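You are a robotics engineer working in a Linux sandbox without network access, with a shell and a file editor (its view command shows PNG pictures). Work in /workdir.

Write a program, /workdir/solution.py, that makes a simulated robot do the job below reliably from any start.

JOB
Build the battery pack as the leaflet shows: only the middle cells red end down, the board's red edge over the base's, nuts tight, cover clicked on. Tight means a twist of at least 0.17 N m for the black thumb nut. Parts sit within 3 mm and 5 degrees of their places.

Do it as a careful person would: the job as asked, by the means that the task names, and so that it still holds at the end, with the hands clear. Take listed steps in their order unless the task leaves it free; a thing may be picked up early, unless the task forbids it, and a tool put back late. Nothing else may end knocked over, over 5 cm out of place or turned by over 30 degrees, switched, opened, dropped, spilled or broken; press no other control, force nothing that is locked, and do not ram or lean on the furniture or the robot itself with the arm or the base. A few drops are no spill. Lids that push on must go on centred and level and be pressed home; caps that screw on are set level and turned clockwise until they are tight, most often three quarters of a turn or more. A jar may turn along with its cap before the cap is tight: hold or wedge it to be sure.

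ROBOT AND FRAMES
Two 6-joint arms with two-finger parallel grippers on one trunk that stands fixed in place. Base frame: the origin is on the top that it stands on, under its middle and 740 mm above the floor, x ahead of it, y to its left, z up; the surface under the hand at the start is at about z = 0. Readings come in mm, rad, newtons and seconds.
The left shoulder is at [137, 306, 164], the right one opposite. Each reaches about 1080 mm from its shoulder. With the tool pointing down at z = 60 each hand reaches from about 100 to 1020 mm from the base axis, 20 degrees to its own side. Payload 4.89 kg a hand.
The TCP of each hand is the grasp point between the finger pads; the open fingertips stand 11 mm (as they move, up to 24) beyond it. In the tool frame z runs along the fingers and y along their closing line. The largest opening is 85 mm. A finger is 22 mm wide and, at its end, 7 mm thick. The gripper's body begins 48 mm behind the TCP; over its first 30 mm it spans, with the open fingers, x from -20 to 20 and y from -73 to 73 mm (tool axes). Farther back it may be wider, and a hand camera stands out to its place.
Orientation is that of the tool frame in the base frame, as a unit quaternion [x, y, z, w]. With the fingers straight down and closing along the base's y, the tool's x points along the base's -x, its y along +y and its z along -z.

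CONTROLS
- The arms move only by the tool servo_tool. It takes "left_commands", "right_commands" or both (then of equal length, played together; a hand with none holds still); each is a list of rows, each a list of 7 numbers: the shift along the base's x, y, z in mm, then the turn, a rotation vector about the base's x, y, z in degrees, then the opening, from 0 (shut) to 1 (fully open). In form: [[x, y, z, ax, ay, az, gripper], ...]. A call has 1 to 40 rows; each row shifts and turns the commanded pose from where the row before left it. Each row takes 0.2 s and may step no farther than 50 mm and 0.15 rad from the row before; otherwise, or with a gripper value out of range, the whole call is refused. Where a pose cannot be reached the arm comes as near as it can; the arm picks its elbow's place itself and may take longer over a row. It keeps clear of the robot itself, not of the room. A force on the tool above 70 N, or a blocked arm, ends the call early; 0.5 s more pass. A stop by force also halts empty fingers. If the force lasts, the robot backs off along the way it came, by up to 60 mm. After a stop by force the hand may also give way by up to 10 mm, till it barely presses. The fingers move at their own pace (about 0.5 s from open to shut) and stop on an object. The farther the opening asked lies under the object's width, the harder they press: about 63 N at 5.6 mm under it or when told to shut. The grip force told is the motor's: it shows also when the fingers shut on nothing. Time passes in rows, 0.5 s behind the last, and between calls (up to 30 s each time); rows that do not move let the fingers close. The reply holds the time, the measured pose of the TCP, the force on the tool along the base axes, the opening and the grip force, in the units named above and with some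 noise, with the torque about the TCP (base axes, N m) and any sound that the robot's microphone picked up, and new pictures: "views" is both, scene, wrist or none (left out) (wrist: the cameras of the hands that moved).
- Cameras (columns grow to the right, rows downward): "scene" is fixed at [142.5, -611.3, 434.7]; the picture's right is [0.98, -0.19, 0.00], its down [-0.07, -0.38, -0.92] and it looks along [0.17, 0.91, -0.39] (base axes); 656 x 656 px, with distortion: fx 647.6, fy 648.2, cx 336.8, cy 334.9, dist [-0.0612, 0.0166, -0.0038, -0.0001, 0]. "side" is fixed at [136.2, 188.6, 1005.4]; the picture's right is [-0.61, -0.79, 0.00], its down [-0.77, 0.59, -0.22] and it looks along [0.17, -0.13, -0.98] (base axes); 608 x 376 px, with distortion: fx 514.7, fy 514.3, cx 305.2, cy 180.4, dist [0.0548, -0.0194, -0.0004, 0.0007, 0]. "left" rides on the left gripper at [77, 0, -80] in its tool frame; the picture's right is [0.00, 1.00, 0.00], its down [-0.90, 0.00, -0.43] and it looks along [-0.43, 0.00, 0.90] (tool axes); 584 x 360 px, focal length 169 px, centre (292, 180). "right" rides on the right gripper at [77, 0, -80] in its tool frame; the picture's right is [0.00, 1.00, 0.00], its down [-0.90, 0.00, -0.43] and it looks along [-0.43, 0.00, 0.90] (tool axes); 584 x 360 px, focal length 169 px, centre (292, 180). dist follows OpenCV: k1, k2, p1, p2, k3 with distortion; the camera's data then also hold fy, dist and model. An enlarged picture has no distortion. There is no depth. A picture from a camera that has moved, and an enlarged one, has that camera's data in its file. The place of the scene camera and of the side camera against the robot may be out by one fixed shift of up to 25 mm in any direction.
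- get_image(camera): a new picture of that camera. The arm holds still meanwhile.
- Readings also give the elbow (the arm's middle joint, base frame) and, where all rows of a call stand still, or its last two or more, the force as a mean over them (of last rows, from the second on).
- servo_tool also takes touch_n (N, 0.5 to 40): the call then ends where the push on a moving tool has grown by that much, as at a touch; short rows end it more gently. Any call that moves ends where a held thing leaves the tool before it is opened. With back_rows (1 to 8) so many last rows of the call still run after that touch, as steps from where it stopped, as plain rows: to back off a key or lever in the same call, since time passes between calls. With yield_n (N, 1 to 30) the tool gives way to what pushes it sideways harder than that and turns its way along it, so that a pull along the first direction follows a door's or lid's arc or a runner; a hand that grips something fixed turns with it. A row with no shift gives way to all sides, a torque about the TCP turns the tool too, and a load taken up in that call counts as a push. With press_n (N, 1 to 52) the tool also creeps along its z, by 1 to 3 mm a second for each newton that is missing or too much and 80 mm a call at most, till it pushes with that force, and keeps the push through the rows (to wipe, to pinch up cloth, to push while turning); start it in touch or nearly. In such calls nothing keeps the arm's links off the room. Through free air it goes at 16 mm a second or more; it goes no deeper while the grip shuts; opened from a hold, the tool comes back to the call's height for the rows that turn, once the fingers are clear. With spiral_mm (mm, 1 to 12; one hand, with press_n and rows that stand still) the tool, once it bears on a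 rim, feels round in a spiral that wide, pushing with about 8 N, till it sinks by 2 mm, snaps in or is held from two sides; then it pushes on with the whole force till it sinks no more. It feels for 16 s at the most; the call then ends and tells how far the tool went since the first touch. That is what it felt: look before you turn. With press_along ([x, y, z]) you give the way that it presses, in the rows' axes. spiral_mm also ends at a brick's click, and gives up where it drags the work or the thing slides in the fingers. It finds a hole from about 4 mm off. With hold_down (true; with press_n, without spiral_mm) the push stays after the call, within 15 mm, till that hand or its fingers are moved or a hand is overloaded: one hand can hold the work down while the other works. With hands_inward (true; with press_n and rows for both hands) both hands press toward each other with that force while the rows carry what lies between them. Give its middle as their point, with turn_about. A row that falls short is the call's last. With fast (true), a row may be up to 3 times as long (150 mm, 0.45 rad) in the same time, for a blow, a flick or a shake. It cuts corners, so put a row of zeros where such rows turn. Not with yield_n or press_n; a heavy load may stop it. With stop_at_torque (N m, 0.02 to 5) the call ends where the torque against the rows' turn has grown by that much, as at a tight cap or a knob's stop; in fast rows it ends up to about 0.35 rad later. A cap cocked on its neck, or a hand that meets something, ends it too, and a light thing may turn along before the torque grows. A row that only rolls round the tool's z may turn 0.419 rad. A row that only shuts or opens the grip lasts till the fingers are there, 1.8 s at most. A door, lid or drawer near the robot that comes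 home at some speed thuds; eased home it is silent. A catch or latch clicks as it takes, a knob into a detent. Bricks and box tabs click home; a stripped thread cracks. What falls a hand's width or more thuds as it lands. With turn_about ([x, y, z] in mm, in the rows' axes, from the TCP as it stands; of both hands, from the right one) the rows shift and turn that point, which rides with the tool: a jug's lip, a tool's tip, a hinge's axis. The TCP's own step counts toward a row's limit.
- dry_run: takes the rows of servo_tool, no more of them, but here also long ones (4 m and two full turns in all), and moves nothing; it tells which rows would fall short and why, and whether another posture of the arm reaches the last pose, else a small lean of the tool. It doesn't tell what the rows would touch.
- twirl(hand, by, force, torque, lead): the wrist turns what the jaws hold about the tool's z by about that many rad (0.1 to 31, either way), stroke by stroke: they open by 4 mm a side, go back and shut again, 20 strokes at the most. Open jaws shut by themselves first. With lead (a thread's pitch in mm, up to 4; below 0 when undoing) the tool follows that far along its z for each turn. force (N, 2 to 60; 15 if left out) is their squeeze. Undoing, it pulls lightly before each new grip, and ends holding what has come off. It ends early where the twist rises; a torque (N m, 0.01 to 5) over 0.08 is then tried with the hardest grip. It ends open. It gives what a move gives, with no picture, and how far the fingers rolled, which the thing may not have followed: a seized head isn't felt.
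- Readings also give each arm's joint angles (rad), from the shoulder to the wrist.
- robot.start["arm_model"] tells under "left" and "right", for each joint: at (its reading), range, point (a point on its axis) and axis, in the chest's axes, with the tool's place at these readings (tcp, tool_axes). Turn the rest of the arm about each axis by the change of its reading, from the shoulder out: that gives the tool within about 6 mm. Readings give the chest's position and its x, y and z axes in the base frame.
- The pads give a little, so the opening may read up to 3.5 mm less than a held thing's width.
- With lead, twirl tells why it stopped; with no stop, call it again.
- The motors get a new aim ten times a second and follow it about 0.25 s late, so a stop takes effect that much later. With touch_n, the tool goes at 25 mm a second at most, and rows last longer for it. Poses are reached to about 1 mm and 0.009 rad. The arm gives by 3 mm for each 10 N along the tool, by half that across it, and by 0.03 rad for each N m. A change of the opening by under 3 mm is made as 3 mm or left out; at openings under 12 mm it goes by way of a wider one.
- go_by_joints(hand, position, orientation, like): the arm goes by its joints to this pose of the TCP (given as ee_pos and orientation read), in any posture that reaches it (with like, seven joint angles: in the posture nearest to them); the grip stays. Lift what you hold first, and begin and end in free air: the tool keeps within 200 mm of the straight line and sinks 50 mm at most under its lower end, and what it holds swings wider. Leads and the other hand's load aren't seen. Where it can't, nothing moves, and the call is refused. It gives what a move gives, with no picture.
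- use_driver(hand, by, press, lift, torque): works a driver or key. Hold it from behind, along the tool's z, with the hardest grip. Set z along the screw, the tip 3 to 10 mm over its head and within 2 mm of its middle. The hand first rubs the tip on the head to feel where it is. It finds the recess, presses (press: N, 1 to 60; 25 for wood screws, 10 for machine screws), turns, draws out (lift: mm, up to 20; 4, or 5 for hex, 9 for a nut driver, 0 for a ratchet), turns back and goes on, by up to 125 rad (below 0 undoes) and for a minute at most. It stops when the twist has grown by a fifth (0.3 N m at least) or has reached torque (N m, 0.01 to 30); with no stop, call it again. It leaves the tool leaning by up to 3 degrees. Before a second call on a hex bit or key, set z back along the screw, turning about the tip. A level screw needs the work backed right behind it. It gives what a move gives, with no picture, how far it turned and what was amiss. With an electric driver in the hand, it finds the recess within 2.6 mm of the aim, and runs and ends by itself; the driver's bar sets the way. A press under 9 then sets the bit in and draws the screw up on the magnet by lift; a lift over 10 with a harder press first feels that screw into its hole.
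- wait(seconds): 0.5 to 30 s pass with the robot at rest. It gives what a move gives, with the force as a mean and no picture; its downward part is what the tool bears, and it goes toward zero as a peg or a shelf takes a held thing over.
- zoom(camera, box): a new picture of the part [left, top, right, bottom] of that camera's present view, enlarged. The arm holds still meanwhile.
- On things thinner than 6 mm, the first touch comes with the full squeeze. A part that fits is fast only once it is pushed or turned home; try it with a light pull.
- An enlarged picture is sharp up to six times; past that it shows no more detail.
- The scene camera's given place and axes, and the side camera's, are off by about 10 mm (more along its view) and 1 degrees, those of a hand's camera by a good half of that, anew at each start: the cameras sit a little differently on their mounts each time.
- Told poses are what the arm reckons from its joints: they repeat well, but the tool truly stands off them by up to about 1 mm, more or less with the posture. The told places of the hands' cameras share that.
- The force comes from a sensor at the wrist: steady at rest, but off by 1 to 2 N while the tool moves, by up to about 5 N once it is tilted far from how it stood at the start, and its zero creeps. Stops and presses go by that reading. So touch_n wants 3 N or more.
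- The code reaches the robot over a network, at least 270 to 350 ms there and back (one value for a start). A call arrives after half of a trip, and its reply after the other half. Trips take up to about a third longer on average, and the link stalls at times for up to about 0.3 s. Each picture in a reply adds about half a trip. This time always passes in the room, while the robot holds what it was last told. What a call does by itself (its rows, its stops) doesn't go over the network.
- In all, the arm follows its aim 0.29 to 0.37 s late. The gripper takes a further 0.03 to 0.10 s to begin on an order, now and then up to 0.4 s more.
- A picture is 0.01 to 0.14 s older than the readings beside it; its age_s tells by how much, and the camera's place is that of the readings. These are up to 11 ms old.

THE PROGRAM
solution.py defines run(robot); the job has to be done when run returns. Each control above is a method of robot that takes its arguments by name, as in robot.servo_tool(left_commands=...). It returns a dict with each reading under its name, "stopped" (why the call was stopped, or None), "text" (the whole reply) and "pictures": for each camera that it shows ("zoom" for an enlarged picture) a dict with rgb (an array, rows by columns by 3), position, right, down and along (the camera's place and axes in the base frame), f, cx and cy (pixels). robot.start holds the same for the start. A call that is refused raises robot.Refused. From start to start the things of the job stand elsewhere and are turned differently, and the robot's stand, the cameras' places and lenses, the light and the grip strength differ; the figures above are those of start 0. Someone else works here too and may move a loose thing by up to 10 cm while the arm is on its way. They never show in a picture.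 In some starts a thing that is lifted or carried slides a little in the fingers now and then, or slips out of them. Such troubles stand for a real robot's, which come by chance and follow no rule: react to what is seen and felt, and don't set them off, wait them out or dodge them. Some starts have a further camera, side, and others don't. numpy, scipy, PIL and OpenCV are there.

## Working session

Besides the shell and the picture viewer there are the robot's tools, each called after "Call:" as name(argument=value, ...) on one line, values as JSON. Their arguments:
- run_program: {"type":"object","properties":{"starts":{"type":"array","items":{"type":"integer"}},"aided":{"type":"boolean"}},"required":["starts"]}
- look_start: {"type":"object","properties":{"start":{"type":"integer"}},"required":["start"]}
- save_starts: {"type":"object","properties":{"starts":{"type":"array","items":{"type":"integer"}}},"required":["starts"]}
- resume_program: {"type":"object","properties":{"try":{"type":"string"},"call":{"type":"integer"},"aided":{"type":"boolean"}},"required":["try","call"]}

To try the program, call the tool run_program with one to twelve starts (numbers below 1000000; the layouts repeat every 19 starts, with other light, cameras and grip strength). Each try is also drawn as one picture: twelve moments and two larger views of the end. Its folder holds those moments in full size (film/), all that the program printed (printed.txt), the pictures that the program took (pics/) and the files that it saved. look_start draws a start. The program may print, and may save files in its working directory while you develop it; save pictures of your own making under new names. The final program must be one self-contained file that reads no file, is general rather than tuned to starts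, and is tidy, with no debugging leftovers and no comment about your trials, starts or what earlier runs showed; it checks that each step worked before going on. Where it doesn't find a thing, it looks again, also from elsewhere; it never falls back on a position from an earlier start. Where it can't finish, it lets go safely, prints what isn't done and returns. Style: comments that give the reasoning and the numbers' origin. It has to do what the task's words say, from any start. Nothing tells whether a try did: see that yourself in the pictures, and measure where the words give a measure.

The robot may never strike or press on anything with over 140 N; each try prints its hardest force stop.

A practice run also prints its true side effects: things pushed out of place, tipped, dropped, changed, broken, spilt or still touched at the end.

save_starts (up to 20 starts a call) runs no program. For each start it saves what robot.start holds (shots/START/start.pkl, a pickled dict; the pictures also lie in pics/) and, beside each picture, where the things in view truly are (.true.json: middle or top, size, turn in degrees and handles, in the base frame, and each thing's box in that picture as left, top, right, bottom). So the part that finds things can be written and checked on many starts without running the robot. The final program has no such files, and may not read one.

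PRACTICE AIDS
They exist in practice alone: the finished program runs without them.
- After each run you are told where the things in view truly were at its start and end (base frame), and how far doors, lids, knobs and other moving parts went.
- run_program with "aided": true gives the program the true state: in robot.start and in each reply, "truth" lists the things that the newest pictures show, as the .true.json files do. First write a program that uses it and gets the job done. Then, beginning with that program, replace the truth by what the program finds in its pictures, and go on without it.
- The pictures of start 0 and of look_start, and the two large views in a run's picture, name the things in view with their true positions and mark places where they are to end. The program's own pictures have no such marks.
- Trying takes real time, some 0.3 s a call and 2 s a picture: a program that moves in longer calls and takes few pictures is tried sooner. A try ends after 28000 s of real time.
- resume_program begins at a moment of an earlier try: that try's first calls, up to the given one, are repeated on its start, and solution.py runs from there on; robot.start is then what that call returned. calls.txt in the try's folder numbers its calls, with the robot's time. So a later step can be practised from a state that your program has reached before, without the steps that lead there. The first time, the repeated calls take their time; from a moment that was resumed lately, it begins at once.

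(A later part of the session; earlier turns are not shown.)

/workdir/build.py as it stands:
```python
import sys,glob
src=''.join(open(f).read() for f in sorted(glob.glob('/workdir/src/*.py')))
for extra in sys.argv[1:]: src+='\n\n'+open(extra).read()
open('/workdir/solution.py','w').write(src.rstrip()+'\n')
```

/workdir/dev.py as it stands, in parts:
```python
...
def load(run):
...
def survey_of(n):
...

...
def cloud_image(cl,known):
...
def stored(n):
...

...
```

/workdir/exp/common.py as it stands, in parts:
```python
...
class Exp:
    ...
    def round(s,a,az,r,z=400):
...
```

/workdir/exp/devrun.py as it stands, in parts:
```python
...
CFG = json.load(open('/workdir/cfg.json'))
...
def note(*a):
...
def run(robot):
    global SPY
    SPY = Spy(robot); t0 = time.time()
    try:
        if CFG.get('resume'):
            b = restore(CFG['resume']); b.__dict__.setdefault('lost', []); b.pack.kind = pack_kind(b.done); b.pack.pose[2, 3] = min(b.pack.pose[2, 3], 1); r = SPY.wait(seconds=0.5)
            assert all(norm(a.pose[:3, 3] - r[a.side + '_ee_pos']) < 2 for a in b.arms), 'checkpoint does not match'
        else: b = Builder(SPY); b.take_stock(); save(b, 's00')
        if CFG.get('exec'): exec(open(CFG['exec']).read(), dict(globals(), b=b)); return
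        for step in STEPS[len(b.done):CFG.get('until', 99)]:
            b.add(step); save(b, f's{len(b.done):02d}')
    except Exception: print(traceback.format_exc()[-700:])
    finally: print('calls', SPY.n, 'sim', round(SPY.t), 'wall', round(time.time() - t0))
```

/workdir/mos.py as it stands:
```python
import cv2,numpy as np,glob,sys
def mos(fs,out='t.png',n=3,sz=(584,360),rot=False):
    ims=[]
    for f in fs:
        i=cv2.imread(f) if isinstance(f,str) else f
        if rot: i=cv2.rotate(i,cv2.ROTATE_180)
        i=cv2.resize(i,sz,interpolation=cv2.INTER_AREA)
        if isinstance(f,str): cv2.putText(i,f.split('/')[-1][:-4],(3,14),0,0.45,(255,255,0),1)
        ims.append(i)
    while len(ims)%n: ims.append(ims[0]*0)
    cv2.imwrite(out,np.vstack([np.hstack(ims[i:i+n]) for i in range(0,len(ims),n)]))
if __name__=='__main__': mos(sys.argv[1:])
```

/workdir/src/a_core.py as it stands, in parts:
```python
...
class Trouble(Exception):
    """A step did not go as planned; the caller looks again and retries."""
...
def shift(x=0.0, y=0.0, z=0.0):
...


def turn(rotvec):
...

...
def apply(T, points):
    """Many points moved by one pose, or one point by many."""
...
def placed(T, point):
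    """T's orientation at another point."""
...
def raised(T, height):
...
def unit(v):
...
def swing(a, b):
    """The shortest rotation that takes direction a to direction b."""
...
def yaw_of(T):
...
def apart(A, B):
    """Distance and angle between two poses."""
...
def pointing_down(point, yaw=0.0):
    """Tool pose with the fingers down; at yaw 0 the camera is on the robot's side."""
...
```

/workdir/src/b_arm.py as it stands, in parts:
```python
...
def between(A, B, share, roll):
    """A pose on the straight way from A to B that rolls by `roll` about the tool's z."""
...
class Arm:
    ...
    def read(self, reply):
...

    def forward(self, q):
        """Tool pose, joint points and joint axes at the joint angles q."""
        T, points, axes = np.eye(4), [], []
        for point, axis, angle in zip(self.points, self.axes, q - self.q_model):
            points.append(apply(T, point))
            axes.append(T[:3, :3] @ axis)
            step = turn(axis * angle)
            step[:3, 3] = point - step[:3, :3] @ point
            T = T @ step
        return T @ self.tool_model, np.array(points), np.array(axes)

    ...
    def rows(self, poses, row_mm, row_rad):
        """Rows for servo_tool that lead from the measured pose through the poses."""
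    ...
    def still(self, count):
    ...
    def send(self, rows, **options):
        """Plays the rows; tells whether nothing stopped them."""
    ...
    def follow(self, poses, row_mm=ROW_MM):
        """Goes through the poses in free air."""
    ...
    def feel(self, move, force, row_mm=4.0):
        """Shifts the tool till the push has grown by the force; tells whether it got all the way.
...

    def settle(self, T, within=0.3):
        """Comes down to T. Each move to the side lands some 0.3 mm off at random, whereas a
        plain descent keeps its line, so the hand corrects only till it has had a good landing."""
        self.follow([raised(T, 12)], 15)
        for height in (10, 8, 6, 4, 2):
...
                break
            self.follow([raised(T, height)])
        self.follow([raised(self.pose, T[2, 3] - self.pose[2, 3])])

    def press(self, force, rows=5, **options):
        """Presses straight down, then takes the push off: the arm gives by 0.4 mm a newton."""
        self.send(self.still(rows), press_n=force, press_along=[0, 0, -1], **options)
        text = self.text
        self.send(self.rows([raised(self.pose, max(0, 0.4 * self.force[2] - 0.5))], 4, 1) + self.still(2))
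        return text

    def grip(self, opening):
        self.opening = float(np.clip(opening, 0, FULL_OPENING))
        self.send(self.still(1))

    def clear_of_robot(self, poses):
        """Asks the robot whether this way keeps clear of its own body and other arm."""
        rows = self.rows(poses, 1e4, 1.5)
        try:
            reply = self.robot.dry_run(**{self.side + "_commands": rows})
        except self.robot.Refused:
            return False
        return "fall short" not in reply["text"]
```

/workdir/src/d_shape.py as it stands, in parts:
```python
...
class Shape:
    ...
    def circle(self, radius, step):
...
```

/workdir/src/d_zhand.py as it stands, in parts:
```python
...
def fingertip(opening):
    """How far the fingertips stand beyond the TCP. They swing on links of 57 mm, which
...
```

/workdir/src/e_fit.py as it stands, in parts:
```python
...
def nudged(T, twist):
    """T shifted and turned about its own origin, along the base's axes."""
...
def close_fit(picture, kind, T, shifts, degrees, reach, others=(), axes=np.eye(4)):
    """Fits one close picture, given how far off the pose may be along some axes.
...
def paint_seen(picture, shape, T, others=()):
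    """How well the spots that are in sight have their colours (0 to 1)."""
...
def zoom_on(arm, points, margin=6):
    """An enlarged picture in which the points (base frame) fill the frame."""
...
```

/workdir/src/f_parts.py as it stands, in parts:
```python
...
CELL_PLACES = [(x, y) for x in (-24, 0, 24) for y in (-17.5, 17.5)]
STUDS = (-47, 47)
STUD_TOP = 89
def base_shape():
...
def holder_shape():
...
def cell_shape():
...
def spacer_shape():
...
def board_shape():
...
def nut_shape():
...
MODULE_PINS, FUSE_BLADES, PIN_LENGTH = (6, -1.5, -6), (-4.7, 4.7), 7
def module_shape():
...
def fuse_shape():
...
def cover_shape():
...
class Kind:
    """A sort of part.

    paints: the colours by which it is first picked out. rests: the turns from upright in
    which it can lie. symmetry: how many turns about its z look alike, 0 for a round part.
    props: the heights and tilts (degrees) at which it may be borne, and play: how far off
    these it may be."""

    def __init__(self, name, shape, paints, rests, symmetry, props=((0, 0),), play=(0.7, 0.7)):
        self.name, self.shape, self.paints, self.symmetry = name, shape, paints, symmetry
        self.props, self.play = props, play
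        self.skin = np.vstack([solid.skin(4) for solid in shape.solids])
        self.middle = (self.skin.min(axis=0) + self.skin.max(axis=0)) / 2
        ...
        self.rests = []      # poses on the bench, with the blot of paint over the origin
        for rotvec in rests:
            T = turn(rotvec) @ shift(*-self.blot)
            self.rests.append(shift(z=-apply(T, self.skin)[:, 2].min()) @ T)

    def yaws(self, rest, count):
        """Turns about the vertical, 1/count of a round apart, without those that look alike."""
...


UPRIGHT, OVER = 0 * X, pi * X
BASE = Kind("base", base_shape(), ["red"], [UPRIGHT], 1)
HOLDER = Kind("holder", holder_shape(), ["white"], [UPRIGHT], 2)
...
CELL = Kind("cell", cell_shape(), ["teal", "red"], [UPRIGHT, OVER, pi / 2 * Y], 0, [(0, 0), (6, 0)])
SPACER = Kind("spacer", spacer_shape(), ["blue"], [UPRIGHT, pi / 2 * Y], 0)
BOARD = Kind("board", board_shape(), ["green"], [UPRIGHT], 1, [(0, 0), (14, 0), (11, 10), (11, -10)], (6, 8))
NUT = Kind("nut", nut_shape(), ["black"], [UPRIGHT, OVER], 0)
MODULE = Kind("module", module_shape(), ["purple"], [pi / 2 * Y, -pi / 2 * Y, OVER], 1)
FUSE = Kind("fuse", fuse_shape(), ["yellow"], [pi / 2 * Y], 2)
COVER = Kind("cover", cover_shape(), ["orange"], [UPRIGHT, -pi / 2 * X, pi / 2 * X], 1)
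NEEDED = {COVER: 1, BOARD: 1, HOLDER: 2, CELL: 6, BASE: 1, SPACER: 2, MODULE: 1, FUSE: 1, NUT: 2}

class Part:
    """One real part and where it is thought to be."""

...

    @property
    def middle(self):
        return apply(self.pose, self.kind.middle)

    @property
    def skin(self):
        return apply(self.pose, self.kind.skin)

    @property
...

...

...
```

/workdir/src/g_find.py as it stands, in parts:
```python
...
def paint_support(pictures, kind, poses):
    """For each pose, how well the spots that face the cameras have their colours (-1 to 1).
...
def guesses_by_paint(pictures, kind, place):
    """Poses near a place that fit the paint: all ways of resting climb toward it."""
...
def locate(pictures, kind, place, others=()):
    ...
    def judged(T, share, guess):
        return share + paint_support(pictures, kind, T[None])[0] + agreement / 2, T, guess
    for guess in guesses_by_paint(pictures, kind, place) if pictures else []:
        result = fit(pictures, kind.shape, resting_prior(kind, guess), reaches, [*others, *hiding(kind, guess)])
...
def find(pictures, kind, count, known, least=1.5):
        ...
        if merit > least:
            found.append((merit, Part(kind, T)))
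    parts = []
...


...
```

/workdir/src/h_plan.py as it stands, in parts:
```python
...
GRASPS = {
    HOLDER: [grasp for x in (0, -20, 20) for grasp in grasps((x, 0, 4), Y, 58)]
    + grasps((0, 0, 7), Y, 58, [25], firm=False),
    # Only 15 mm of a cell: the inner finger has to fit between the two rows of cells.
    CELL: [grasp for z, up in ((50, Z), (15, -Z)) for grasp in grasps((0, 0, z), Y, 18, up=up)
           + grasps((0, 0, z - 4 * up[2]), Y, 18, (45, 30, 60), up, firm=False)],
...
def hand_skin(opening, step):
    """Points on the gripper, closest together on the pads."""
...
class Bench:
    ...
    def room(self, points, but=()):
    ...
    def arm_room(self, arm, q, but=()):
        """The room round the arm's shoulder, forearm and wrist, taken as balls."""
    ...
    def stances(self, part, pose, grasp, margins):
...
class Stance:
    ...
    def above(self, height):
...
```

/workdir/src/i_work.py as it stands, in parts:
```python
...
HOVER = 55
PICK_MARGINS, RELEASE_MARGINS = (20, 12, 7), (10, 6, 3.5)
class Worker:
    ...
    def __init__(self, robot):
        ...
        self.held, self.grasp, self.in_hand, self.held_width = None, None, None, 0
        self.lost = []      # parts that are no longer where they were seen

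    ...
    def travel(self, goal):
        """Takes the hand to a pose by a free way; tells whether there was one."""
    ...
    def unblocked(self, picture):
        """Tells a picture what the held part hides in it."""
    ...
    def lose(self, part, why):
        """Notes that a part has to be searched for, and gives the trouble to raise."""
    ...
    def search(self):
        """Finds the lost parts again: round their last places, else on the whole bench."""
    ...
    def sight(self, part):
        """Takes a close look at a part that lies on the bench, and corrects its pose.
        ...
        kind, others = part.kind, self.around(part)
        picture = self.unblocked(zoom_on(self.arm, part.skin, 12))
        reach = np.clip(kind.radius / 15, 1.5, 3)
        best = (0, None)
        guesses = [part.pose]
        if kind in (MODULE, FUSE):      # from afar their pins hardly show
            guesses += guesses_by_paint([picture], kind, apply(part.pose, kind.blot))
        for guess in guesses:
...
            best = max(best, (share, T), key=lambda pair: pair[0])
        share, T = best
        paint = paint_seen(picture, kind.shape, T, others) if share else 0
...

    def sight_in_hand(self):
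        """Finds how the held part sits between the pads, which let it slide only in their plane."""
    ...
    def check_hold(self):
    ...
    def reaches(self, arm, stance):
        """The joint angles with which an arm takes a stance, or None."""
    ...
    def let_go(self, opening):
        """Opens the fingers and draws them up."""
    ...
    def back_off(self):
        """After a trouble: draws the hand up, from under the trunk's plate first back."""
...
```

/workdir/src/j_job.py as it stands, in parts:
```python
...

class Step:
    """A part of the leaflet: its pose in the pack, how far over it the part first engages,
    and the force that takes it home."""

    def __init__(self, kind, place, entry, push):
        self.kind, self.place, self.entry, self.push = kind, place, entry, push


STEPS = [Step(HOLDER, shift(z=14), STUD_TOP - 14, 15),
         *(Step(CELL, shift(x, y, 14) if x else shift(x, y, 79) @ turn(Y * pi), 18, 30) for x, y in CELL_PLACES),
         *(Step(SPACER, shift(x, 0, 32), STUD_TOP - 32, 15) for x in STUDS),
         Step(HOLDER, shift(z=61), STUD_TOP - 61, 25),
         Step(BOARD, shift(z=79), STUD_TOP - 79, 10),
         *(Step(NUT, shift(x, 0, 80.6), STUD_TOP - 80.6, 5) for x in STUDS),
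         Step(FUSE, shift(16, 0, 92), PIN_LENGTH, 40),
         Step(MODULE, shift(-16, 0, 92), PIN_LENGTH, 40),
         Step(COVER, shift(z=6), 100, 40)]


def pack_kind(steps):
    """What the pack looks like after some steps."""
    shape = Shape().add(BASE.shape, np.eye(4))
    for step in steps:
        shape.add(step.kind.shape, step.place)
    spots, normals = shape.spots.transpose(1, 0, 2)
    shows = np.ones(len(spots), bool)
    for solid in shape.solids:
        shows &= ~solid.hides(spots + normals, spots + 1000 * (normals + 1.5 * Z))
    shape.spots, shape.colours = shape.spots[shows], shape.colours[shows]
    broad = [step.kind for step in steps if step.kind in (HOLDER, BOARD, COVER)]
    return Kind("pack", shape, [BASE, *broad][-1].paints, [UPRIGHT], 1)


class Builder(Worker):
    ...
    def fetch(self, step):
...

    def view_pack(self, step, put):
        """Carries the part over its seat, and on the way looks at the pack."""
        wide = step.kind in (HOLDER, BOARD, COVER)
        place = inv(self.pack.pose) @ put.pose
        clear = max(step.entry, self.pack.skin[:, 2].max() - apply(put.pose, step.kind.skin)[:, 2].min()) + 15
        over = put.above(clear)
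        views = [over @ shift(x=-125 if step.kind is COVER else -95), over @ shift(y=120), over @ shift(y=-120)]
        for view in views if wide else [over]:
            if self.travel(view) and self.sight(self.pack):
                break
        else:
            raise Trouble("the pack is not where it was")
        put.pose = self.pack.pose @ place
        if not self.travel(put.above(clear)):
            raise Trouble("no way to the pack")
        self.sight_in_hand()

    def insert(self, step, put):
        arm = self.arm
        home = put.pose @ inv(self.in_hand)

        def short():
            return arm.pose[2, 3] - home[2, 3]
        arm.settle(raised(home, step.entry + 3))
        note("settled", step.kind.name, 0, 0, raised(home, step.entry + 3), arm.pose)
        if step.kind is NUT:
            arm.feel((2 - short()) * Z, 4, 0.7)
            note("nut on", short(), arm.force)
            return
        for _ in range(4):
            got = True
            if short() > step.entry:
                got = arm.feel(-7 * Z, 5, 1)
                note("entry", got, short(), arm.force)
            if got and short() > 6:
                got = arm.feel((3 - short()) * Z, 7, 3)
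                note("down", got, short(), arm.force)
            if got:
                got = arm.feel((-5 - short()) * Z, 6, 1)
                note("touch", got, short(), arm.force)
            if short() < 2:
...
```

Call:
resume_program(try="025_start0", call=546)

```text
start 0: the program ran to its end; ended at 962 s after 13 calls; force stops 0; side effects: none; picture: runs/027_start0/film.png
truly, at the start (base frame, mm): battery pack base middle [252.0, 118.0, 44.0], turned -84.0 degrees; cell holder middle [342.0, 246.0, 9.0], turned -176.0 degrees; cell holder middle [341.0, 380.0, 9.0], turned 83.0 degrees; teal cell middle [178.0, -38.0, 38.0], turned 82.0 degrees; teal cell middle [184.0, 3.0, 38.0], turned 152.0 degrees; teal cell middle [177.0, -157.0, 32.0], turned -12.0 degrees; teal cell middle [266.0, 12.0, 32.0], turned -156.0 degrees; teal cell middle [217.0, -86.0, 38.0], turned 2.0 degrees; teal cell middle [223.0, -45.0, 38.0], turned 72.0 degrees; blue spacer middle [238.0, 287.0, 15.0], turned 85.0 degrees; blue spacer middle [306.0, -117.0, 15.0], turned 15.0 degrees; green contact board middle [452.0, -39.0, 16.0], turned 176.0 degrees; black thumb nut middle [418.0, 160.0, 8.0], turned 79.0 degrees; black thumb nut middle [478.0, 221.0, 8.0], turned -55.0 degrees; yellow blade fuse middle [346.0, -25.0, 3.0], turned -99.0 degrees; purple balance module middle [145.0, 109.0, 7.0], turned 10.0 degrees
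truly, at the end (base frame, mm): battery pack base middle [251.0, 120.0, 44.0], turned -86.0 degrees; cell holder middle [252.0, 119.0, 23.0], turned 94.0 degrees; cell holder middle [252.0, 119.0, 70.0], turned 94.0 degrees; teal cell middle [236.0, 94.0, 46.0], turned -26.0 degrees; teal cell middle [271.0, 96.0, 46.0], turned -171.0 degrees; teal cell middle [234.0, 118.0, 46.0], turned -27.0 degrees; teal cell middle [233.0, 142.0, 46.0], turned 73.0 degrees; blue spacer middle [248.0, 166.0, 46.0], turned 82.0 degrees; blue spacer middle [254.0, 73.0, 46.0], turned 25.0 degrees; green contact board middle [252.0, 119.0, 86.0], turned -86.0 degrees; black thumb nut middle [248.0, 166.0, 89.0], turned -3.0 degrees; black thumb nut middle [478.0, 221.0, 8.0], turned -55.0 degrees; yellow blade fuse middle [346.0, -25.0, 3.0], turned -99.0 degrees; purple balance module middle [145.0, 109.0, 7.0], turned 10.0 degrees; orange pack cover middle [474.0, 338.0, 66.0], turned -93.0 degrees; fuse block middle [398.0, 63.0, 7.0], turned -90.0 degrees
calls 559 sim 962 wall 72
```

```bash
cd /workdir; R=$(ls -d runs/* | tail -1); cut -c1-400 $R/notes.txt
```

```text
548 941s w40 more None [248.3 165.5 117.8] 1.03 23.20 [-1.3 -4.3 15.3] [-0.1   0.18  0.07] 
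549 943s w47 more None [248.3 165.5 117.7] 1.29 23.20 [-1.6 -4.3 15.3] [-0.13  0.17  0.16] 
550 945s w53 more None [248.4 165.5 117.5] 1.54 23.20 [-2.  -4.3 15.4] [-0.07  0.09  0.16] 
551 947s w60 more None [248.5 165.7 117.3] 1.80 23.20 [-1.9 -3.8 13.8] [-0.09  0.14  0.23] 
552 950s w67 more None [248.3 166.2 117.1] 2.06 23.60 [-1.4 -2.8 14.9] [-0.06  0.2   0.27] 
553 952s w74 more None [248.2 166.2 116.8] 2.32 23.60 [-1.2 -0.5 14.3] [-0.06  0.07  0.36] 
554 954s w81 more None [248.3 166.2 115.1] 2.58 24.80 [-1.  -0.6 13.5] [0.   0.06 0.27] 
555 956s w87 more None [248.1 166.2 113.1] 2.85 24.40 [-0.8 -1.3 15.2] [0.   0.16 0.05] 
556 958s w93 up None [248.1 166.2 113.1] 2.85 24.40 [1.1 2.6 1.6] [ 0.18  0.11 -0.02] 
557 959s w95 open None [247.8 165.1 112.4] 2.85 33.10 [ 0.3 -0.4 -0.7] [0.06 0.07 0.01] 
559 962s w98 sight pack 0.82 0.65 at [251.6 119.3   0.7] d [-1.36  1.19 -0.06] r [ 0.13  0.07 -2.  ]
559 CHECKPOINT s12
```

```bash
cd /workdir
python - <<'E'
p='src/b_arm.py'; s=open(p).read()
a=s.index('    def settle('); b=s.index('    def grip(')
s=s[:a]+'''    def settle(self, T, within=0.3):
        """Comes down to T. Each move to the side lands some 0.3 mm off at random, whereas a
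        plain descent keeps its line, so the hand corrects only till it has had a good landing."""
        self.follow([raised(T, 10)], 15)
        for height in (8, 6, 4, 2, 6, 4, 2):
            if norm(T[:2, 3] - self.pose[:2, 3]) < within and apart(T, self.pose)[1] < 0.02 * within:
                break
            self.follow([raised(T, height)])
            within *= 1.1
        self.follow([raised(self.pose, T[2, 3] - self.pose[2, 3])])

    def rolls(self, angle, row_rad=0.41):
        """Rows that only roll about the tool's z, which may be 0.419 rad long."""
        return self.rows([self.pose @ turn(Z * angle / 4)], 1, row_rad) * 4 if abs(angle) > 1.2 else \\
            self.rows([self.pose @ turn(Z * angle)], 1, row_rad)

    def push(self, force, rows, **options):
        """Plays rows while it presses straight down; the push stays."""
        return self.send(rows, press_n=force, press_along=[0, 0, -1], **options)

    def relax(self):
        """Takes a push off. The arm gives by 0.4 mm a newton, and would lunge when it lets go."""
        self.send(self.rows([raised(self.pose, max(0, 0.4 * self.force[2] - 0.3))], 4, 1) + self.still(2))

    def press(self, force, rows=5, **options):
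        self.push(force, self.still(rows), **options)
        text = self.text
        self.relax()
        return text

'''+s[b:]
s=s.replace('''        return self.rows([self.pose @ turn(Z * angle / 4)], 1, row_rad) * 4 if abs(angle) > 1.2 else \\
            self.rows([self.pose @ turn(Z * angle)], 1, row_rad)
''','''        count = max(1, ceil(abs(angle) / row_rad))
        return self.rows([self.pose @ turn(Z * angle / count)], 1, 1) * count
''')
open(p,'w').write(s)

p='src/i_work.py'; s=open(p).read()
s=s.replace('''        picture = self.unblocked(zoom_on(self.arm, part.skin, 12))
        reach =''','''        picture = self.picture = self.unblocked(zoom_on(self.arm, part.skin, 12))
        reach =''')
s=s.replace('''        self.lost = []      # parts''','''        self.picture = None      # the last close look
        self.lost = []           # parts''')
open(p,'w').write(s)

p='src/j_job.py'; s=open(p).read()
a=s.index('class Step:'); b=s.index('def pack_kind')
s=s[:a]+'''class Step:
    """A part of the leaflet: its pose in the pack, how far over that it first engages, and
    the earlier step whose part has the holes for it."""

    def __init__(self, kind, place, entry, host=None):
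        self.kind, self.place, self.entry, self.host = kind, place, entry, host


def on_studs(kind, x, z):
    return Step(kind, shift(x, 0, z), STUD_TOP - z)


SOCKET_TOP = 92
LOWER_HOLDER, TOP_BOARD = on_studs(HOLDER, 0, 14), on_studs(BOARD, 0, 79)
# The leaflet's order. The two middle cells, at x = 0, go in upside down.
STEPS = [LOWER_HOLDER,
         *(Step(CELL, shift(x, y, 14) if x else shift(x, y, 79) @ turn(Y * pi), 18, LOWER_HOLDER)
           for x, y in CELL_PLACES),
         *(on_studs(SPACER, x, 32) for x in STUDS),
         on_studs(HOLDER, 0, 61),
         TOP_BOARD,
         *(on_studs(NUT, x, 80.6) for x in STUDS),
         Step(MODULE, shift(-16, 0, SOCKET_TOP), PIN_LENGTH, TOP_BOARD),
         Step(FUSE, shift(16, 0, SOCKET_TOP), PIN_LENGTH, TOP_BOARD),
         Step(COVER, shift(z=6), 100)]
# The job asks for 0.17 N m. The reading is good to 0.02, and the pads slip at about 0.35.
TIGHT, TIGHT_ENOUGH = 0.24, 0.2


'''+s[b:]
a=s.index('    def view_pack(')
s=s[:a]+'''    def view_pack(self, step, put):
        """Carries the part over its seat, and on the way looks at the pack."""
        place = inv(self.pack.pose) @ put.pose
        clear = max(step.entry, self.pack.skin[:, 2].max() - apply(put.pose, step.kind.skin)[:, 2].min()) + 15
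        over = put.above(clear)
        if step.kind in (HOLDER, BOARD, COVER):      # these would hide the pack
            views = [over @ shift(x=-125 if step.kind is COVER else -95), over @ shift(y=120), over @ shift(y=-120)]
        else:                                        # a leaning hand has its camera low
            views = [raised(over, 110), over] if put.grasp.lean else [over]
        if not any(self.travel(view) and self.sight(self.pack) for view in views):
            raise self.lose(self.pack, "is not where it was")
        put.pose = self.pack.pose @ place
        if step.host:      # it has up to a millimetre of play on the studs
            host = self.pack.pose @ step.host.place
            seen, share = self.sight_on_pack(step.host, [0.7, 0.7, 0.4], [0.2, 0.2, 0.7])
            if share > 0.6:
                put.pose = seen @ inv(host) @ put.pose
        if not self.travel(put.above(clear)):
            raise Trouble("no way to the pack")
        self.sight_in_hand()

    def sight_on_pack(self, step, shifts, degrees):
        """Fits one of the pack's parts by itself to the last picture of the pack."""
        others = Part(pack_kind([other for other in self.done if other is not step]), self.pack.pose).solids
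        T, share = close_fit(self.picture, step.kind, self.pack.pose @ step.place, shifts, degrees, 1.5, others)
        note("on pack", step.kind.name, share, paint_seen(self.picture, step.kind.shape, T, others), self.pack.pose @ step.place, T, self.picture, step.kind)
        return T, share

    def insert(self, step, put):
        """Lowers the part by feel; gives how far it is short of its place."""
        arm = self.arm
        home = put.pose @ inv(self.in_hand)
        # A nut's thread takes it the last 5 mm. Plugs are pressed home afterwards.
        enough = {NUT: 6.5, MODULE: 4, FUSE: 4}.get(step.kind, 2)

        def short():
            self.check_hold()
            return arm.pose[2, 3] - home[2, 3]
        arm.settle(raised(home, step.entry + 3))
        note("settled", step.kind.name, 0, 0, raised(home, step.entry + 3), arm.pose)
        for _ in range(3):
            # Slowly while it enters and as it comes home, faster in between.
            legs = [(height, pace) for height, pace in ((step.entry - 4, 0.8), (3, 3)) if 3 <= height < short() - 1]
            for height, pace in legs if step.entry > 12 else []:
                if not arm.feel((height - short()) * Z, 4 + pace, pace):
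                    break
            else:
                arm.feel((-4 - short()) * Z, 5, 0.8)
            note("down", short(), arm.force)
            if short() > enough:
                before = short()
                note("spiral", arm.press(15, 3, spiral_mm=3), short(), arm.force)
                if short() > max(enough, before - 1):
                    break
            if short() <= enough:
                break
        return short()

    def roll_range(self):
        """The angles between which the wrist can roll where it stands."""
        arm, hand, ends = self.arm, hand_skin(33, 7), []
        for limit in arm.limits[5] + [0.1, -0.1]:
            angles = []
            for angle in np.linspace(0, limit - arm.q[5], 30):
                if self.bench.room(apply(arm.pose @ turn(Z * angle), hand), [self.pack, self.held]) < 5:
                    break
                angles.append(angle)
            while angles and not arm.clear_of_robot([arm.pose @ turn(Z * angle) for angle in angles[::-5][::-1]]):
                angles = angles[:-2]
            ends.append(arm.q[5] + (angles[-1] if angles else 0))
        return ends

    def screw(self, put):
        """Runs a nut down in strokes as long as the wrist allows, and tightens it.

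        The fingers sweep over a socket, so their tips start each stroke 2 mm above it: the
        thread draws them down by 0.8 mm a turn. A push keeps the loose pack from turning along."""
        arm = self.arm
        level = np.r_[arm.pose[:2, 3], apply(self.pack.pose, SOCKET_TOP * Z)[2] + 1.7 + fingertip(24)]
        low, high = self.roll_range()
        if high - low < 0.8:
            raise Trouble("the wrist has no room to turn the nut")

        def take_anew():
            arm.relax()
            arm.grip(33)
            arm.follow([placed(swing(arm.pose[:3, 2], -Z) @ arm.pose, level + 0.5 * Z)])
            if not arm.send(arm.rolls(low - arm.q[5]) + arm.still(1), stop_at_torque=0.12):
                raise Trouble("the fingers met something by the nut")
            arm.follow([placed(swing(arm.pose[:3, 2], -Z) @ arm.pose, level)])
            idle = arm.moment[2]
            arm.grip(16)
            if arm.width < 21:
                raise Trouble("the nut is not between the fingers")
            return idle
        turned = 0
        while turned < 10 * 2 * pi:      # six turns bring it down
            idle = take_anew()
            free = arm.push(8, arm.rolls(high - arm.q[5]) + arm.still(1), stop_at_torque=0.11)
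            turned += arm.q[5] - low
            note("stroke", free, turned / 2 / pi, arm.pose[:3, 3] - level, arm.width, arm.force, arm.moment)
            # On its seat the twist grows by 0.2 N m a radian; it is read at rest after each bit.
            for bit in range(0 if free else 12):
                if arm.q[5] > high - 0.2 or arm.pose[2, 3] < level[2] - 1.2:
                    idle = take_anew()
                arm.push(12, arm.rolls(0.2, 0.1) + arm.still(3))
                twist = arm.moment[2] - idle
                note("bit", twist, arm.pose[:3, 3] - level, arm.width, arm.force)
                if twist > TIGHT or twist > TIGHT_ENOUGH and bit > 7:
                    arm.relax()
                    return
                if twist < 0.05 and bit > 1:      # it only caught on the way
                    break
        raise Trouble("the nut does not get tight")

    def press_home(self, step, force):
        """Presses a part home with the fingertips; gives how far it then stands over its place."""
        arm = self.arm
        top = apply(self.pack.pose @ step.place, step.kind.middle)
        top[2] = apply(self.pack.pose @ step.place, step.kind.skin)[:, 2].max()
        arm.opening = 7 if step.kind is SPACER else 0      # round the stud
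        tips = top + fingertip(arm.opening) * Z
        # The fingertips lie along a plug, and between the rows of cells on a holder.
        along = yaw_of(self.pack.pose) + (pi / 2 if step.kind in (MODULE, FUSE) else 0)
        poses = sorted((pointing_down(tips, along + flip) for flip in (0, pi)), key=lambda T: apart(T, arm.pose)[1])
        if not any(self.travel(raised(T, 35)) for T in poses):
            raise Trouble(f"no way to press the {step.kind.name} home")
        arm.settle(raised(placed(arm.pose, tips), min(step.entry, 20) + 2), 0.6)
        arm.feel((tips[2] - 3 - arm.pose[2, 3]) * Z, 5, 0.8)
        note("on top", arm.pose[2, 3] - tips[2])
        note("pressed", arm.press(force, 8), arm.pose[2, 3] - tips[2])
        short = arm.pose[2, 3] - tips[2]
        arm.follow([raised(arm.pose, HOVER)], 10)
        return short

    def attempt(self, step):
        put = self.fetch(step)
        part = self.held
        self.view_pack(step, put)
        short = self.insert(step, put)
        if step.kind is NUT:
            self.screw(put)
        if step.kind is COVER:
            note("cover", self.arm.press(48, 10), self.arm.pose[2, 3] - (put.pose @ inv(self.in_hand))[2, 3])
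        self.let_go(put.opening)
        self.bench.parts.remove(part)
        self.done.append(step)
        self.pack.kind = pack_kind(self.done)
        self.sight(self.pack)
        self.sight_on_pack(step, [0.5, 0.5, 4], [1, 1, 1.5])
        if step.kind in (MODULE, FUSE):
            self.press_home(step, 48)
            self.sight(self.pack)
            self.sight_on_pack(step, [0.5, 0.5, 4], [1, 1, 1.5])

    def add(self, step):
        for _ in range(4):
            try:
                self.search()
                return self.attempt(step)
            except Trouble as trouble:
                note("TROUBLE", trouble)
                self.back_off()
                if self.held is not None:
                    raise
        raise Trouble(f"the {step.kind.name} can't be put in")


'''
open(p,'w').write(s)
E
cat > /tmp/a.py <<'E'
from dev import *
arms,pics,truth=survey_of(19)
for a in arms.values():
    T,pts,ax=a.forward(a.q);print(a.side,ax[5]@T[:3,2],a.limits[5])
E
python - < /tmp/a.py
echo '{"keep":1,"until":13,"resume":"/workdir/runs/027_start0/s12.ckpt"}' > cfg.json; python build.py exp/devrun.py
```

```text
left -1.0000003599999354 [-3.05  3.05]
right 1.0000006399997954 [-3.05  3.05]
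```

Call:
resume_program(try="027_start0", call=559)

```text
start 0: the program ran to its end; ended at 979 s after 9 calls; force stops 0; side effects: none; picture: runs/028_start0/film.png
truly, at the start (base frame, mm): battery pack base middle [252.0, 118.0, 44.0], turned -84.0 degrees; cell holder middle [342.0, 246.0, 9.0], turned -176.0 degrees; cell holder middle [341.0, 380.0, 9.0], turned 83.0 degrees; teal cell middle [178.0, -38.0, 38.0], turned 82.0 degrees; teal cell middle [184.0, 3.0, 38.0], turned 152.0 degrees; teal cell middle [177.0, -157.0, 32.0], turned -12.0 degrees; teal cell middle [266.0, 12.0, 32.0], turned -156.0 degrees; teal cell middle [217.0, -86.0, 38.0], turned 2.0 degrees; teal cell middle [223.0, -45.0, 38.0], turned 72.0 degrees; blue spacer middle [238.0, 287.0, 15.0], turned 85.0 degrees; blue spacer middle [306.0, -117.0, 15.0], turned 15.0 degrees; green contact board middle [452.0, -39.0, 16.0], turned 176.0 degrees; black thumb nut middle [418.0, 160.0, 8.0], turned 79.0 degrees; black thumb nut middle [478.0, 221.0, 8.0], turned -55.0 degrees; yellow blade fuse middle [346.0, -25.0, 3.0], turned -99.0 degrees; purple balance module middle [145.0, 109.0, 7.0], turned 10.0 degrees
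truly, at the end (base frame, mm): battery pack base middle [251.0, 120.0, 44.0], turned -86.0 degrees; cell holder middle [252.0, 119.0, 23.0], turned 94.0 degrees; cell holder middle [252.0, 119.0, 70.0], turned 94.0 degrees; teal cell middle [236.0, 94.0, 46.0], turned -26.0 degrees; teal cell middle [271.0, 96.0, 46.0], turned -171.0 degrees; teal cell middle [234.0, 118.0, 46.0], turned -27.0 degrees; teal cell middle [233.0, 142.0, 46.0], turned 73.0 degrees; blue spacer middle [248.0, 166.0, 46.0], turned 82.0 degrees; blue spacer middle [254.0, 73.0, 46.0], turned 25.0 degrees; green contact board middle [252.0, 119.0, 86.0], turned -86.0 degrees; black thumb nut middle [248.0, 166.0, 89.0], turned -3.0 degrees; black thumb nut middle [478.0, 221.0, 8.0], turned -55.0 degrees; yellow blade fuse middle [346.0, -25.0, 3.0], turned -99.0 degrees; purple balance module middle [145.0, 109.0, 7.0], turned 10.0 degrees; orange pack cover middle [474.0, 338.0, 66.0], turned -93.0 degrees; fuse block middle [398.0, 63.0, 7.0], turned -90.0 degrees
Traceback (most recent call last):
  File "solution.py", line 2034, in run
    b.add(step); save(b, f's{len(b.done):02d}')
    ~~~~~^^^^^^
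  File "solution.py", line 1964, in add
    raise Trouble(f"the {step.kind.name} can't be put in")
<run_path>.Trouble: the nut can't be put in

calls 568 sim 978 wall 8
```

```bash
cd /workdir; R=$(ls -d runs/* | tail -1); cut -c1-300 $R/notes.txt
```

```text
560 964s w94 TROUBLE no way to take a nut
562 968s w96 TROUBLE no way to take a nut
564 972s w98 TROUBLE no way to take a nut
566 975s w100 TROUBLE no way to take a nut
```

```bash
cd /workdir; export OMP_NUM_THREADS=1; cat >> dev.py <<'E'

def ckpt(path):
    g=globals();d={'kind'+k.name:k for k in NEEDED};d.update({f'step{i}':s for i,s in enumerate(STEPS)})
    d.update({k:v for k,v in g.items() if isinstance(v,type)});d['robot']=None
    class U(pickle.Unpickler):
        def persistent_load(s,k): return d[k]
    return U(open(path,'rb')).load()[1]
def bench_image(b,extra=()):
    im=cloud_image(b.bench.columns.data,b.bench.parts)
    for pts in extra:
        for x,y,z in pts: cv2.circle(im,(int(599-y),int(639-x)),1,(255,255,255) if z<60 else (255,0,255),-1)
    return im
E
cat > /tmp/a.py <<'E'
from dev import *
b=ckpt('runs/027_start0/s12.ckpt')
print([(p.kind.name,p.middle.round()) for p in b.bench.parts])
nut=[p for p in b.bench.parts if p.kind is NUT][0];step=STEPS[12];seat=b.pack.pose@step.place
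for g in GRASPS[NUT]:
    picks=b.bench.stances(nut,nut.pose,g,PICK_MARGINS);puts=b.bench.stances(nut,seat,g,RELEASE_MARGINS)
    print(g.lean,len(picks),len(puts),[[(None if (q:=b.reaches(a,s)) is None else round(b.bench.arm_room(a,q,[nut]))) for s in picks] for a in b.arms])
cv2.imwrite('/tmp/m.png',bench_image(b))
E
python - < /tmp/a.py
```

```text
[('cover', array([474., 338.,  64.])), ('pack', array([252., 119.,  49.])), ('module', array([145., 109.,   8.])), ('fuse', array([346., -25.,   3.])), ('nut', array([478., 222.,   6.]))]
0 0 6 [[], []]
0 0 6 [[], []]
20 0 6 [[], []]
20 0 6 [[], []]
35 0 4 [[], []]
35 0 4 [[], []]
```

```bash
cd /workdir; export OMP_NUM_THREADS=1; cat > /tmp/a.py <<'E'
from dev import *
b=ckpt('runs/027_start0/s12.ckpt')
nut=[p for p in b.bench.parts if p.kind is NUT][0];print(nut.pose)
for n in range(19,38):
    cl,kn=stored(n)
    print(n%19,[(p.middle.round(1),round(p.pose[2,2],2)) for p in kn if p.kind is NUT],[(p.kind.name,round(p.middle[2],1)) for p in kn if p.kind in (FUSE,MODULE,SPACER)])
E
python - < /tmp/a.py
```

```text
[[  0.92  -0.39   0.01 477.98]
 [ -0.39  -0.92   0.   221.57]
 [  0.    -0.    -1.    14.22]
 [  0.     0.     0.     1.  ]]
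0 [(array([418. , 160.5,   7.1]), np.float64(1.0)), (array([477.7, 222. ,   7.3]), np.float64(1.0))] [('spacer', np.float64(14.4)), ('spacer', np.float64(13.9)), ('module', np.float64(6.7)), ('fuse', np.float64(2.6))]
1 [(array([346.8, 160.7,   7.8]), np.float64(1.0)), (array([406.4,  97.3,   7.9]), np.float64(1.0))] [('spacer', np.float64(14.4)), ('spacer', np.float64(13.8)), ('module', np.float64(7.1)), ('fuse', np.float64(3.3))]
2 [(array([320.2, 169.2,   7.9]), np.float64(1.0)), (array([317.7,  79.3,   7.9]), np.float64(1.0))] [('spacer', np.float64(15.0)), ('spacer', np.float64(14.3)), ('module', np.float64(7.2)), ('fuse', np.float64(3.0))]
3 [(array([315.7,  61.9,   7.7]), np.float64(1.0)), (array([424. , 104.1,   7.7]), np.float64(1.0))] [('spacer', np.float64(14.4)), ('spacer', np.float64(14.3)), ('module', np.float64(7.2)), ('fuse', np.float64(3.2))]
4 [(array([492.4,  53.9,   7.3]), np.float64(1.0)), (array([385. ,  79.6,   7.4]), np.float64(1.0))] [('spacer', np.float64(14.1)), ('spacer', np.float64(14.5)), ('module', np.float64(7.3)), ('fuse', np.float64(2.7))]
5 [(array([306.9, 153.7,   7.4]), np.float64(1.0)), (array([367.6, 243.3,   7.7]), np.float64(1.0))] [('spacer', np.float64(14.4)), ('spacer', np.float64(15.0)), ('module', np.float64(6.8)), ('fuse', np.float64(3.7))]
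6 [(array([423.6,  80.3,   7.5]), np.float64(1.0)), (array([479.5,  95. ,   7.3]), np.float64(1.0))] [('spacer', np.float64(14.4)), ('spacer', np.float64(14.0)), ('module', np.float64(6.3)), ('fuse', np.float64(3.1))]
7 [(array([338.4,  85.4,   7.2]), np.float64(1.0)), (array([399.1,  98.6,   7.1]), np.float64(1.0))] [('spacer', np.float64(13.9)), ('spacer', np.float64(14.0)), ('module', np.float64(6.5)), ('fuse', np.float64(2.3))]
8 [(array([375.9, -26.2,   7.7]), np.float64(1.0)), (array([433.4,  14.5,   7.6]), np.float64(1.0))] [('spacer', np.float64(14.5)), ('spacer', np.float64(14.3)), ('module', np.float64(7.0)), ('fuse', np.float64(2.7))]
9 [(array([346.3, 103.3,   7.3]), np.float64(1.0)), (array([361.5, 201.7,   7.3]), np.float64(1.0))] [('spacer', np.float64(14.3)), ('spacer', np.float64(15.1)), ('module', np.float64(7.2)), ('fuse', np.float64(3.1))]
10 [(array([321.8, 138.4,   7.3]), np.float64(1.0)), (array([328.6, 202.6,   7.4]), np.float64(1.0))] [('spacer', np.float64(15.0)), ('spacer', np.float64(14.5)), ('module', np.float64(6.4)), ('fuse', np.float64(2.6))]
11 [(array([446.9, 273.3,   7.2]), np.float64(1.0)), (array([344.9, 279.9,   7.9]), np.float64(1.0))] [('spacer', np.float64(14.8)), ('spacer', np.float64(14.5)), ('module', np.float64(7.2)), ('fuse', np.float64(2.8))]
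12 [(array([425.8,  81.6,   7.5]), np.float64(1.0)), (array([310.5, 174.3,   7.7]), np.float64(1.0))] [('spacer', np.float64(14.4)), ('spacer', np.float64(14.3)), ('module', np.float64(7.3)), ('fuse', np.float64(2.7))]
13 [(array([425.2,  16.9,   7.6]), np.float64(1.0)), (array([444.3, 107.9,   7.6]), np.float64(1.0))] [('spacer', np.float64(14.3)), ('spacer', np.float64(13.9)), ('module', np.float64(7.2)), ('fuse', np.float64(1.3))]
14 [(array([389.2, 136. ,   8.5]), np.float64(1.0)), (array([403.8, 291.1,   7.8]), np.float64(1.0))] [('spacer', np.float64(14.7)), ('spacer', np.float64(14.9)), ('module', np.float64(7.3)), ('fuse', np.float64(3.2))]
15 [(array([426.4,  69.3,   7.7]), np.float64(1.0)), (array([450.2, 153.3,   7.9]), np.float64(1.0))] [('spacer', np.float64(15.0)), ('spacer', np.float64(14.2)), ('module', np.float64(7.0)), ('fuse', np.float64(2.9))]
16 [(array([421.8, 128.1,   8. ]), np.float64(1.0)), (array([490.6, 128.4,   7.8]), np.float64(1.0))] [('spacer', np.float64(15.0)), ('spacer', np.float64(15.1)), ('module', np.float64(7.6)), ('fuse', np.float64(2.9))]
17 [(array([365.3,  75.1,   7.4]), np.float64(1.0)), (array([435.6,  86.8,   7.6]), np.float64(1.0))] [('spacer', np.float64(14.1)), ('spacer', np.float64(11.7)), ('module', np.float64(6.7)), ('fuse', np.float64(3.0))]
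18 [(array([496.7,  41.7,   7.7]), np.float64(1.0)), (array([456.5, 126.3,   8.1]), np.float64(1.0))] [('spacer', np.float64(14.5)), ('spacer', np.float64(14.2)), ('module', np.float64(7.2)), ('fuse', np.float64(2.2))]
```

```bash
cd /workdir; export OMP_NUM_THREADS=1; python - <<'E'
p='src/b_arm.py'; s=open(p).read()
s=s.replace('''    def forward(self, q):''','''    @property
    def roll(self):
        """The wrist's angle, counted about the tool's z on either arm."""
        return self.q[5] * np.sign(self.axes[5] @ self.tool_model[:3, 2])

    def forward(self, q):''')
open(p,'w').write(s)
p='src/j_job.py'; s=open(p).read()
s=s.replace('arm.q[5]','arm.roll')
open(p,'w').write(s)

p='src/f_parts.py'; s=open(p).read()
s=s.replace('''    paints: the colours by which it is first picked out. rests: the turns from upright in
    which it can lie. symmetry: how many turns about its z look alike, 0 for a round part.
    props: the heights and tilts (degrees) at which it may be borne, and play: how far off
    these it may be."""

    def __init__(self, name, shape, paints, rests, symmetry, props=((0, 0),), play=(0.7, 0.7)):
        self.name, self.shape, self.paints, self.symmetry = name, shape, paints, symmetry
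        self.props, self.play = props, play
''','''    paints: the colours by which it is first picked out. rests: the turns from upright in
    which it is laid out, and falls: those in which it may lie after a fall. symmetry: how
    many turns about its z look alike, 0 for a round part. props: the heights and tilts
    (degrees) at which it may be borne, and play: how far off these it may be."""

    def __init__(self, name, shape, paints, rests, falls, symmetry, props=((0, 0),), play=(0.7, 0.7)):
        self.name, self.shape, self.paints, self.symmetry = name, shape, paints, symmetry
        self.props, self.play, self.usual = props, play, len(rests)
''')
s=s.replace('''        for rotvec in rests:
''','''        for rotvec in rests + falls:
''')
s=s.replace('''    def yaws(self, rest, count):''','''    def rest_number(self, T):
        """Which of the rests a pose is nearest to: by the part's axis that points up."""
        ups = np.array([rest[2, :3] for rest in self.rests])
        return int(np.argmax(ups @ T[2, :3]) if self.symmetry else np.argmin(abs(ups[:, 2] - T[2, 2])))

    def rested(self, T):
        """The pose with its height and tilt made exactly those of the nearest rest."""
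        if self.play[0] > 1:
            return T
        rest, middle = self.rests[self.rest_number(T)], apply(T, self.middle)
        up = rest[2, :3] if self.symmetry or rest[2, 2] ** 2 > 0.5 else unit(T[2, :3] * [1, 1, 0])
        heights = apply(rest, self.middle)[2] + np.array(self.props)[:, 0]
        middle[2] = heights[np.argmin(abs(heights - middle[2]))]
        return placed(swing(T[:3, :3] @ up, Z) @ T, middle) @ shift(*-self.middle)

    def yaws(self, rest, count):''')
a=s.index('UPRIGHT, OVER = '); b=s.index('NEEDED = ')
s=s[:a]+'''UPRIGHT, OVER, LYING = 0 * X, pi * X, pi / 2 * Y
BASE = Kind("base", base_shape(), ["red"], [UPRIGHT], [], 1)
HOLDER = Kind("holder", holder_shape(), ["white"], [UPRIGHT], [], 2)
# Cells stand on the bench or 6 mm higher in their rack; the board may lean on its cradle.
CELL = Kind("cell", cell_shape(), ["teal", "red"], [UPRIGHT, OVER], [LYING], 0, [(0, 0), (6, 0)])
SPACER = Kind("spacer", spacer_shape(), ["blue"], [UPRIGHT], [LYING], 0)
BOARD = Kind("board", board_shape(), ["green"], [UPRIGHT], [], 1, [(0, 0), (14, 0), (11, 10), (11, -10)], (6, 8))
NUT = Kind("nut", nut_shape(), ["black"], [UPRIGHT], [OVER], 0)
MODULE = Kind("module", module_shape(), ["purple"], [LYING, -LYING], [OVER], 1)
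FUSE = Kind("fuse", fuse_shape(), ["yellow"], [LYING], [], 2)
COVER = Kind("cover", cover_shape(), ["orange"], [UPRIGHT, -pi / 2 * X, pi / 2 * X], [], 1)
'''+s[b:]
open(p,'w').write(s)
p='src/j_job.py'; s=open(p).read()
s=s.replace('[UPRIGHT], 1)','[UPRIGHT], [], 1)')
open(p,'w').write(s)

p='src/g_find.py'; s=open(p).read()
s=s.replace('''        return share + paint_support(pictures, kind, T[None])[0] + agreement / 2, T, guess
''','''        fallen = kind.rest_number(T) >= kind.usual      # that needs clear evidence
        return share + paint_support(pictures, kind, T[None])[0] + agreement / 2 - 0.15 * fallen, T, guess
''')
s=s.replace("found.append((merit, Part(kind, T)))","found.append((merit, Part(kind, kind.rested(T))))")
open(p,'w').write(s)
p='src/i_work.py'; s=open(p).read()
s=s.replace('''        if kind in (MODULE, FUSE):      # from afar their pins hardly show
            guesses += guesses_by_paint([picture], kind, apply(part.pose, kind.blot))
        for guess in guesses:
            T, share = close_fit(picture, kind, guess, [15, 15, 0.6], [0.4, 0.4, 15], reach, others)
            best = max(best, (share, T), key=lambda pair: pair[0])
''','''        if kind in (MODULE, FUSE, NUT):      # from afar their pins and hubs hardly show
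            guesses += guesses_by_paint([picture], kind, apply(part.pose, kind.blot))
        for guess in guesses:
            T, share = close_fit(picture, kind, kind.rested(guess), [15, 15, 0.7], [0.3, 0.3, 15], reach, others)
            best = max(best, (share + 0.03 * (guess is part.pose), T), key=lambda pair: pair[0])
''')
open(p,'w').write(s)
p='exp/devrun.py'; s=open(p).read()
s=s.replace("b.pack.pose[2, 3] = min(b.pack.pose[2, 3], 1);","exec(CFG.get('fix', ''), dict(globals(), b=b));")
open(p,'w').write(s)
E
cat > /tmp/a.py <<'E'
from dev import *
rng=np.random.default_rng(0)
for k in NEEDED:
    for i,r in enumerate(k.rests):
        T=shift(100,50,0)@turn(Z*1.1)@r
        if not k.symmetry: T=T@turn(Z*.7)
        N=nudged(T,np.r_[0,0,1.,.02,.01,0]);R=k.rested(N)
        print(k.name,i,k.rest_number(N),np.round(apart(R,T),3),round(apply(R,k.skin)[:,2].min(),2),end=' | ')
    print()
E
python - < /tmp/a.py
cat > cfg.json <<'E'
{"keep":1,"until":13,"resume":"/workdir/runs/027_start0/s12.ckpt","fix":"[p for p in b.bench.parts if p.kind is NUT][0].pose=shift(478,221.5,0)"}
E
python build.py exp/devrun.py
```

```text
cover 0 0 [1.47 0.  ] 0.0 | cover 1 1 [0.01 0.  ] 0.0 | cover 2 2 [0.01 0.  ] 0.0 | 
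board 0 0 [1.   0.02] -0.29 | 
holder 0 0 [0.2 0. ] 0.0 | 
cell 0 0 [0.73 0.  ] 0.0 | cell 1 1 [0.73 0.  ] 0.0 | cell 2 2 [0.   0.02] -0.15 | 
base 0 0 [0.96 0.  ] 0.0 | 
spacer 0 0 [0.32 0.  ] 0.0 | spacer 1 1 [0.   0.02] 0.02 | 
module 0 0 [0. 0.] 0.0 | module 1 1 [0. 0.] 0.0 | module 2 2 [0.08 0.  ] 0.0 | 
fuse 0 0 [0. 0.] 0.0 | 
nut 0 0 [0.18 0.  ] 0.0 | nut 1 1 [0.18 0.  ] 0.0 | 
```

Call:
resume_program(try="027_start0", call=559)

```text
start 0: the program ran to its end; ended at 1194 s after 112 calls; force stops 0; side effects: none; picture: runs/029_start0/film.png
truly, at the start (base frame, mm): battery pack base middle [252.0, 118.0, 44.0], turned -84.0 degrees; cell holder middle [342.0, 246.0, 9.0], turned -176.0 degrees; cell holder middle [341.0, 380.0, 9.0], turned 83.0 degrees; teal cell middle [178.0, -38.0, 38.0], turned 82.0 degrees; teal cell middle [184.0, 3.0, 38.0], turned 152.0 degrees; teal cell middle [177.0, -157.0, 32.0], turned -12.0 degrees; teal cell middle [266.0, 12.0, 32.0], turned -156.0 degrees; teal cell middle [217.0, -86.0, 38.0], turned 2.0 degrees; teal cell middle [223.0, -45.0, 38.0], turned 72.0 degrees; blue spacer middle [238.0, 287.0, 15.0], turned 85.0 degrees; blue spacer middle [306.0, -117.0, 15.0], turned 15.0 degrees; green contact board middle [452.0, -39.0, 16.0], turned 176.0 degrees; black thumb nut middle [418.0, 160.0, 8.0], turned 79.0 degrees; black thumb nut middle [478.0, 221.0, 8.0], turned -55.0 degrees; yellow blade fuse middle [346.0, -25.0, 3.0], turned -99.0 degrees; purple balance module middle [145.0, 109.0, 7.0], turned 10.0 degrees
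truly, at the end (base frame, mm): battery pack base middle [251.0, 120.0, 44.0], turned -86.0 degrees; cell holder middle [251.0, 119.0, 23.0], turned 94.0 degrees; cell holder middle [251.0, 119.0, 70.0], turned 93.0 degrees; teal cell middle [235.0, 94.0, 46.0], turned -26.0 degrees; teal cell middle [270.0, 96.0, 46.0], turned -172.0 degrees; teal cell middle [234.0, 118.0, 46.0], turned -27.0 degrees; teal cell middle [232.0, 142.0, 46.0], turned 73.0 degrees; blue spacer middle [254.0, 73.0, 46.0], turned 25.0 degrees; green contact board middle [251.0, 119.0, 86.0], turned -86.0 degrees; black thumb nut middle [248.0, 166.0, 89.0], turned -3.0 degrees; black thumb nut middle [254.0, 73.0, 89.0], turned -128.0 degrees; yellow blade fuse middle [346.0, -25.0, 3.0], turned -99.0 degrees; purple balance module middle [145.0, 109.0, 7.0], turned 10.0 degrees; orange pack cover middle [474.0, 338.0, 66.0], turned -93.0 degrees; cell block middle [201.0, -41.0, 12.0], turned -98.0 degrees; fuse block middle [398.0, 63.0, 7.0], turned -90.0 degrees
calls 671 sim 1193 wall 355
```

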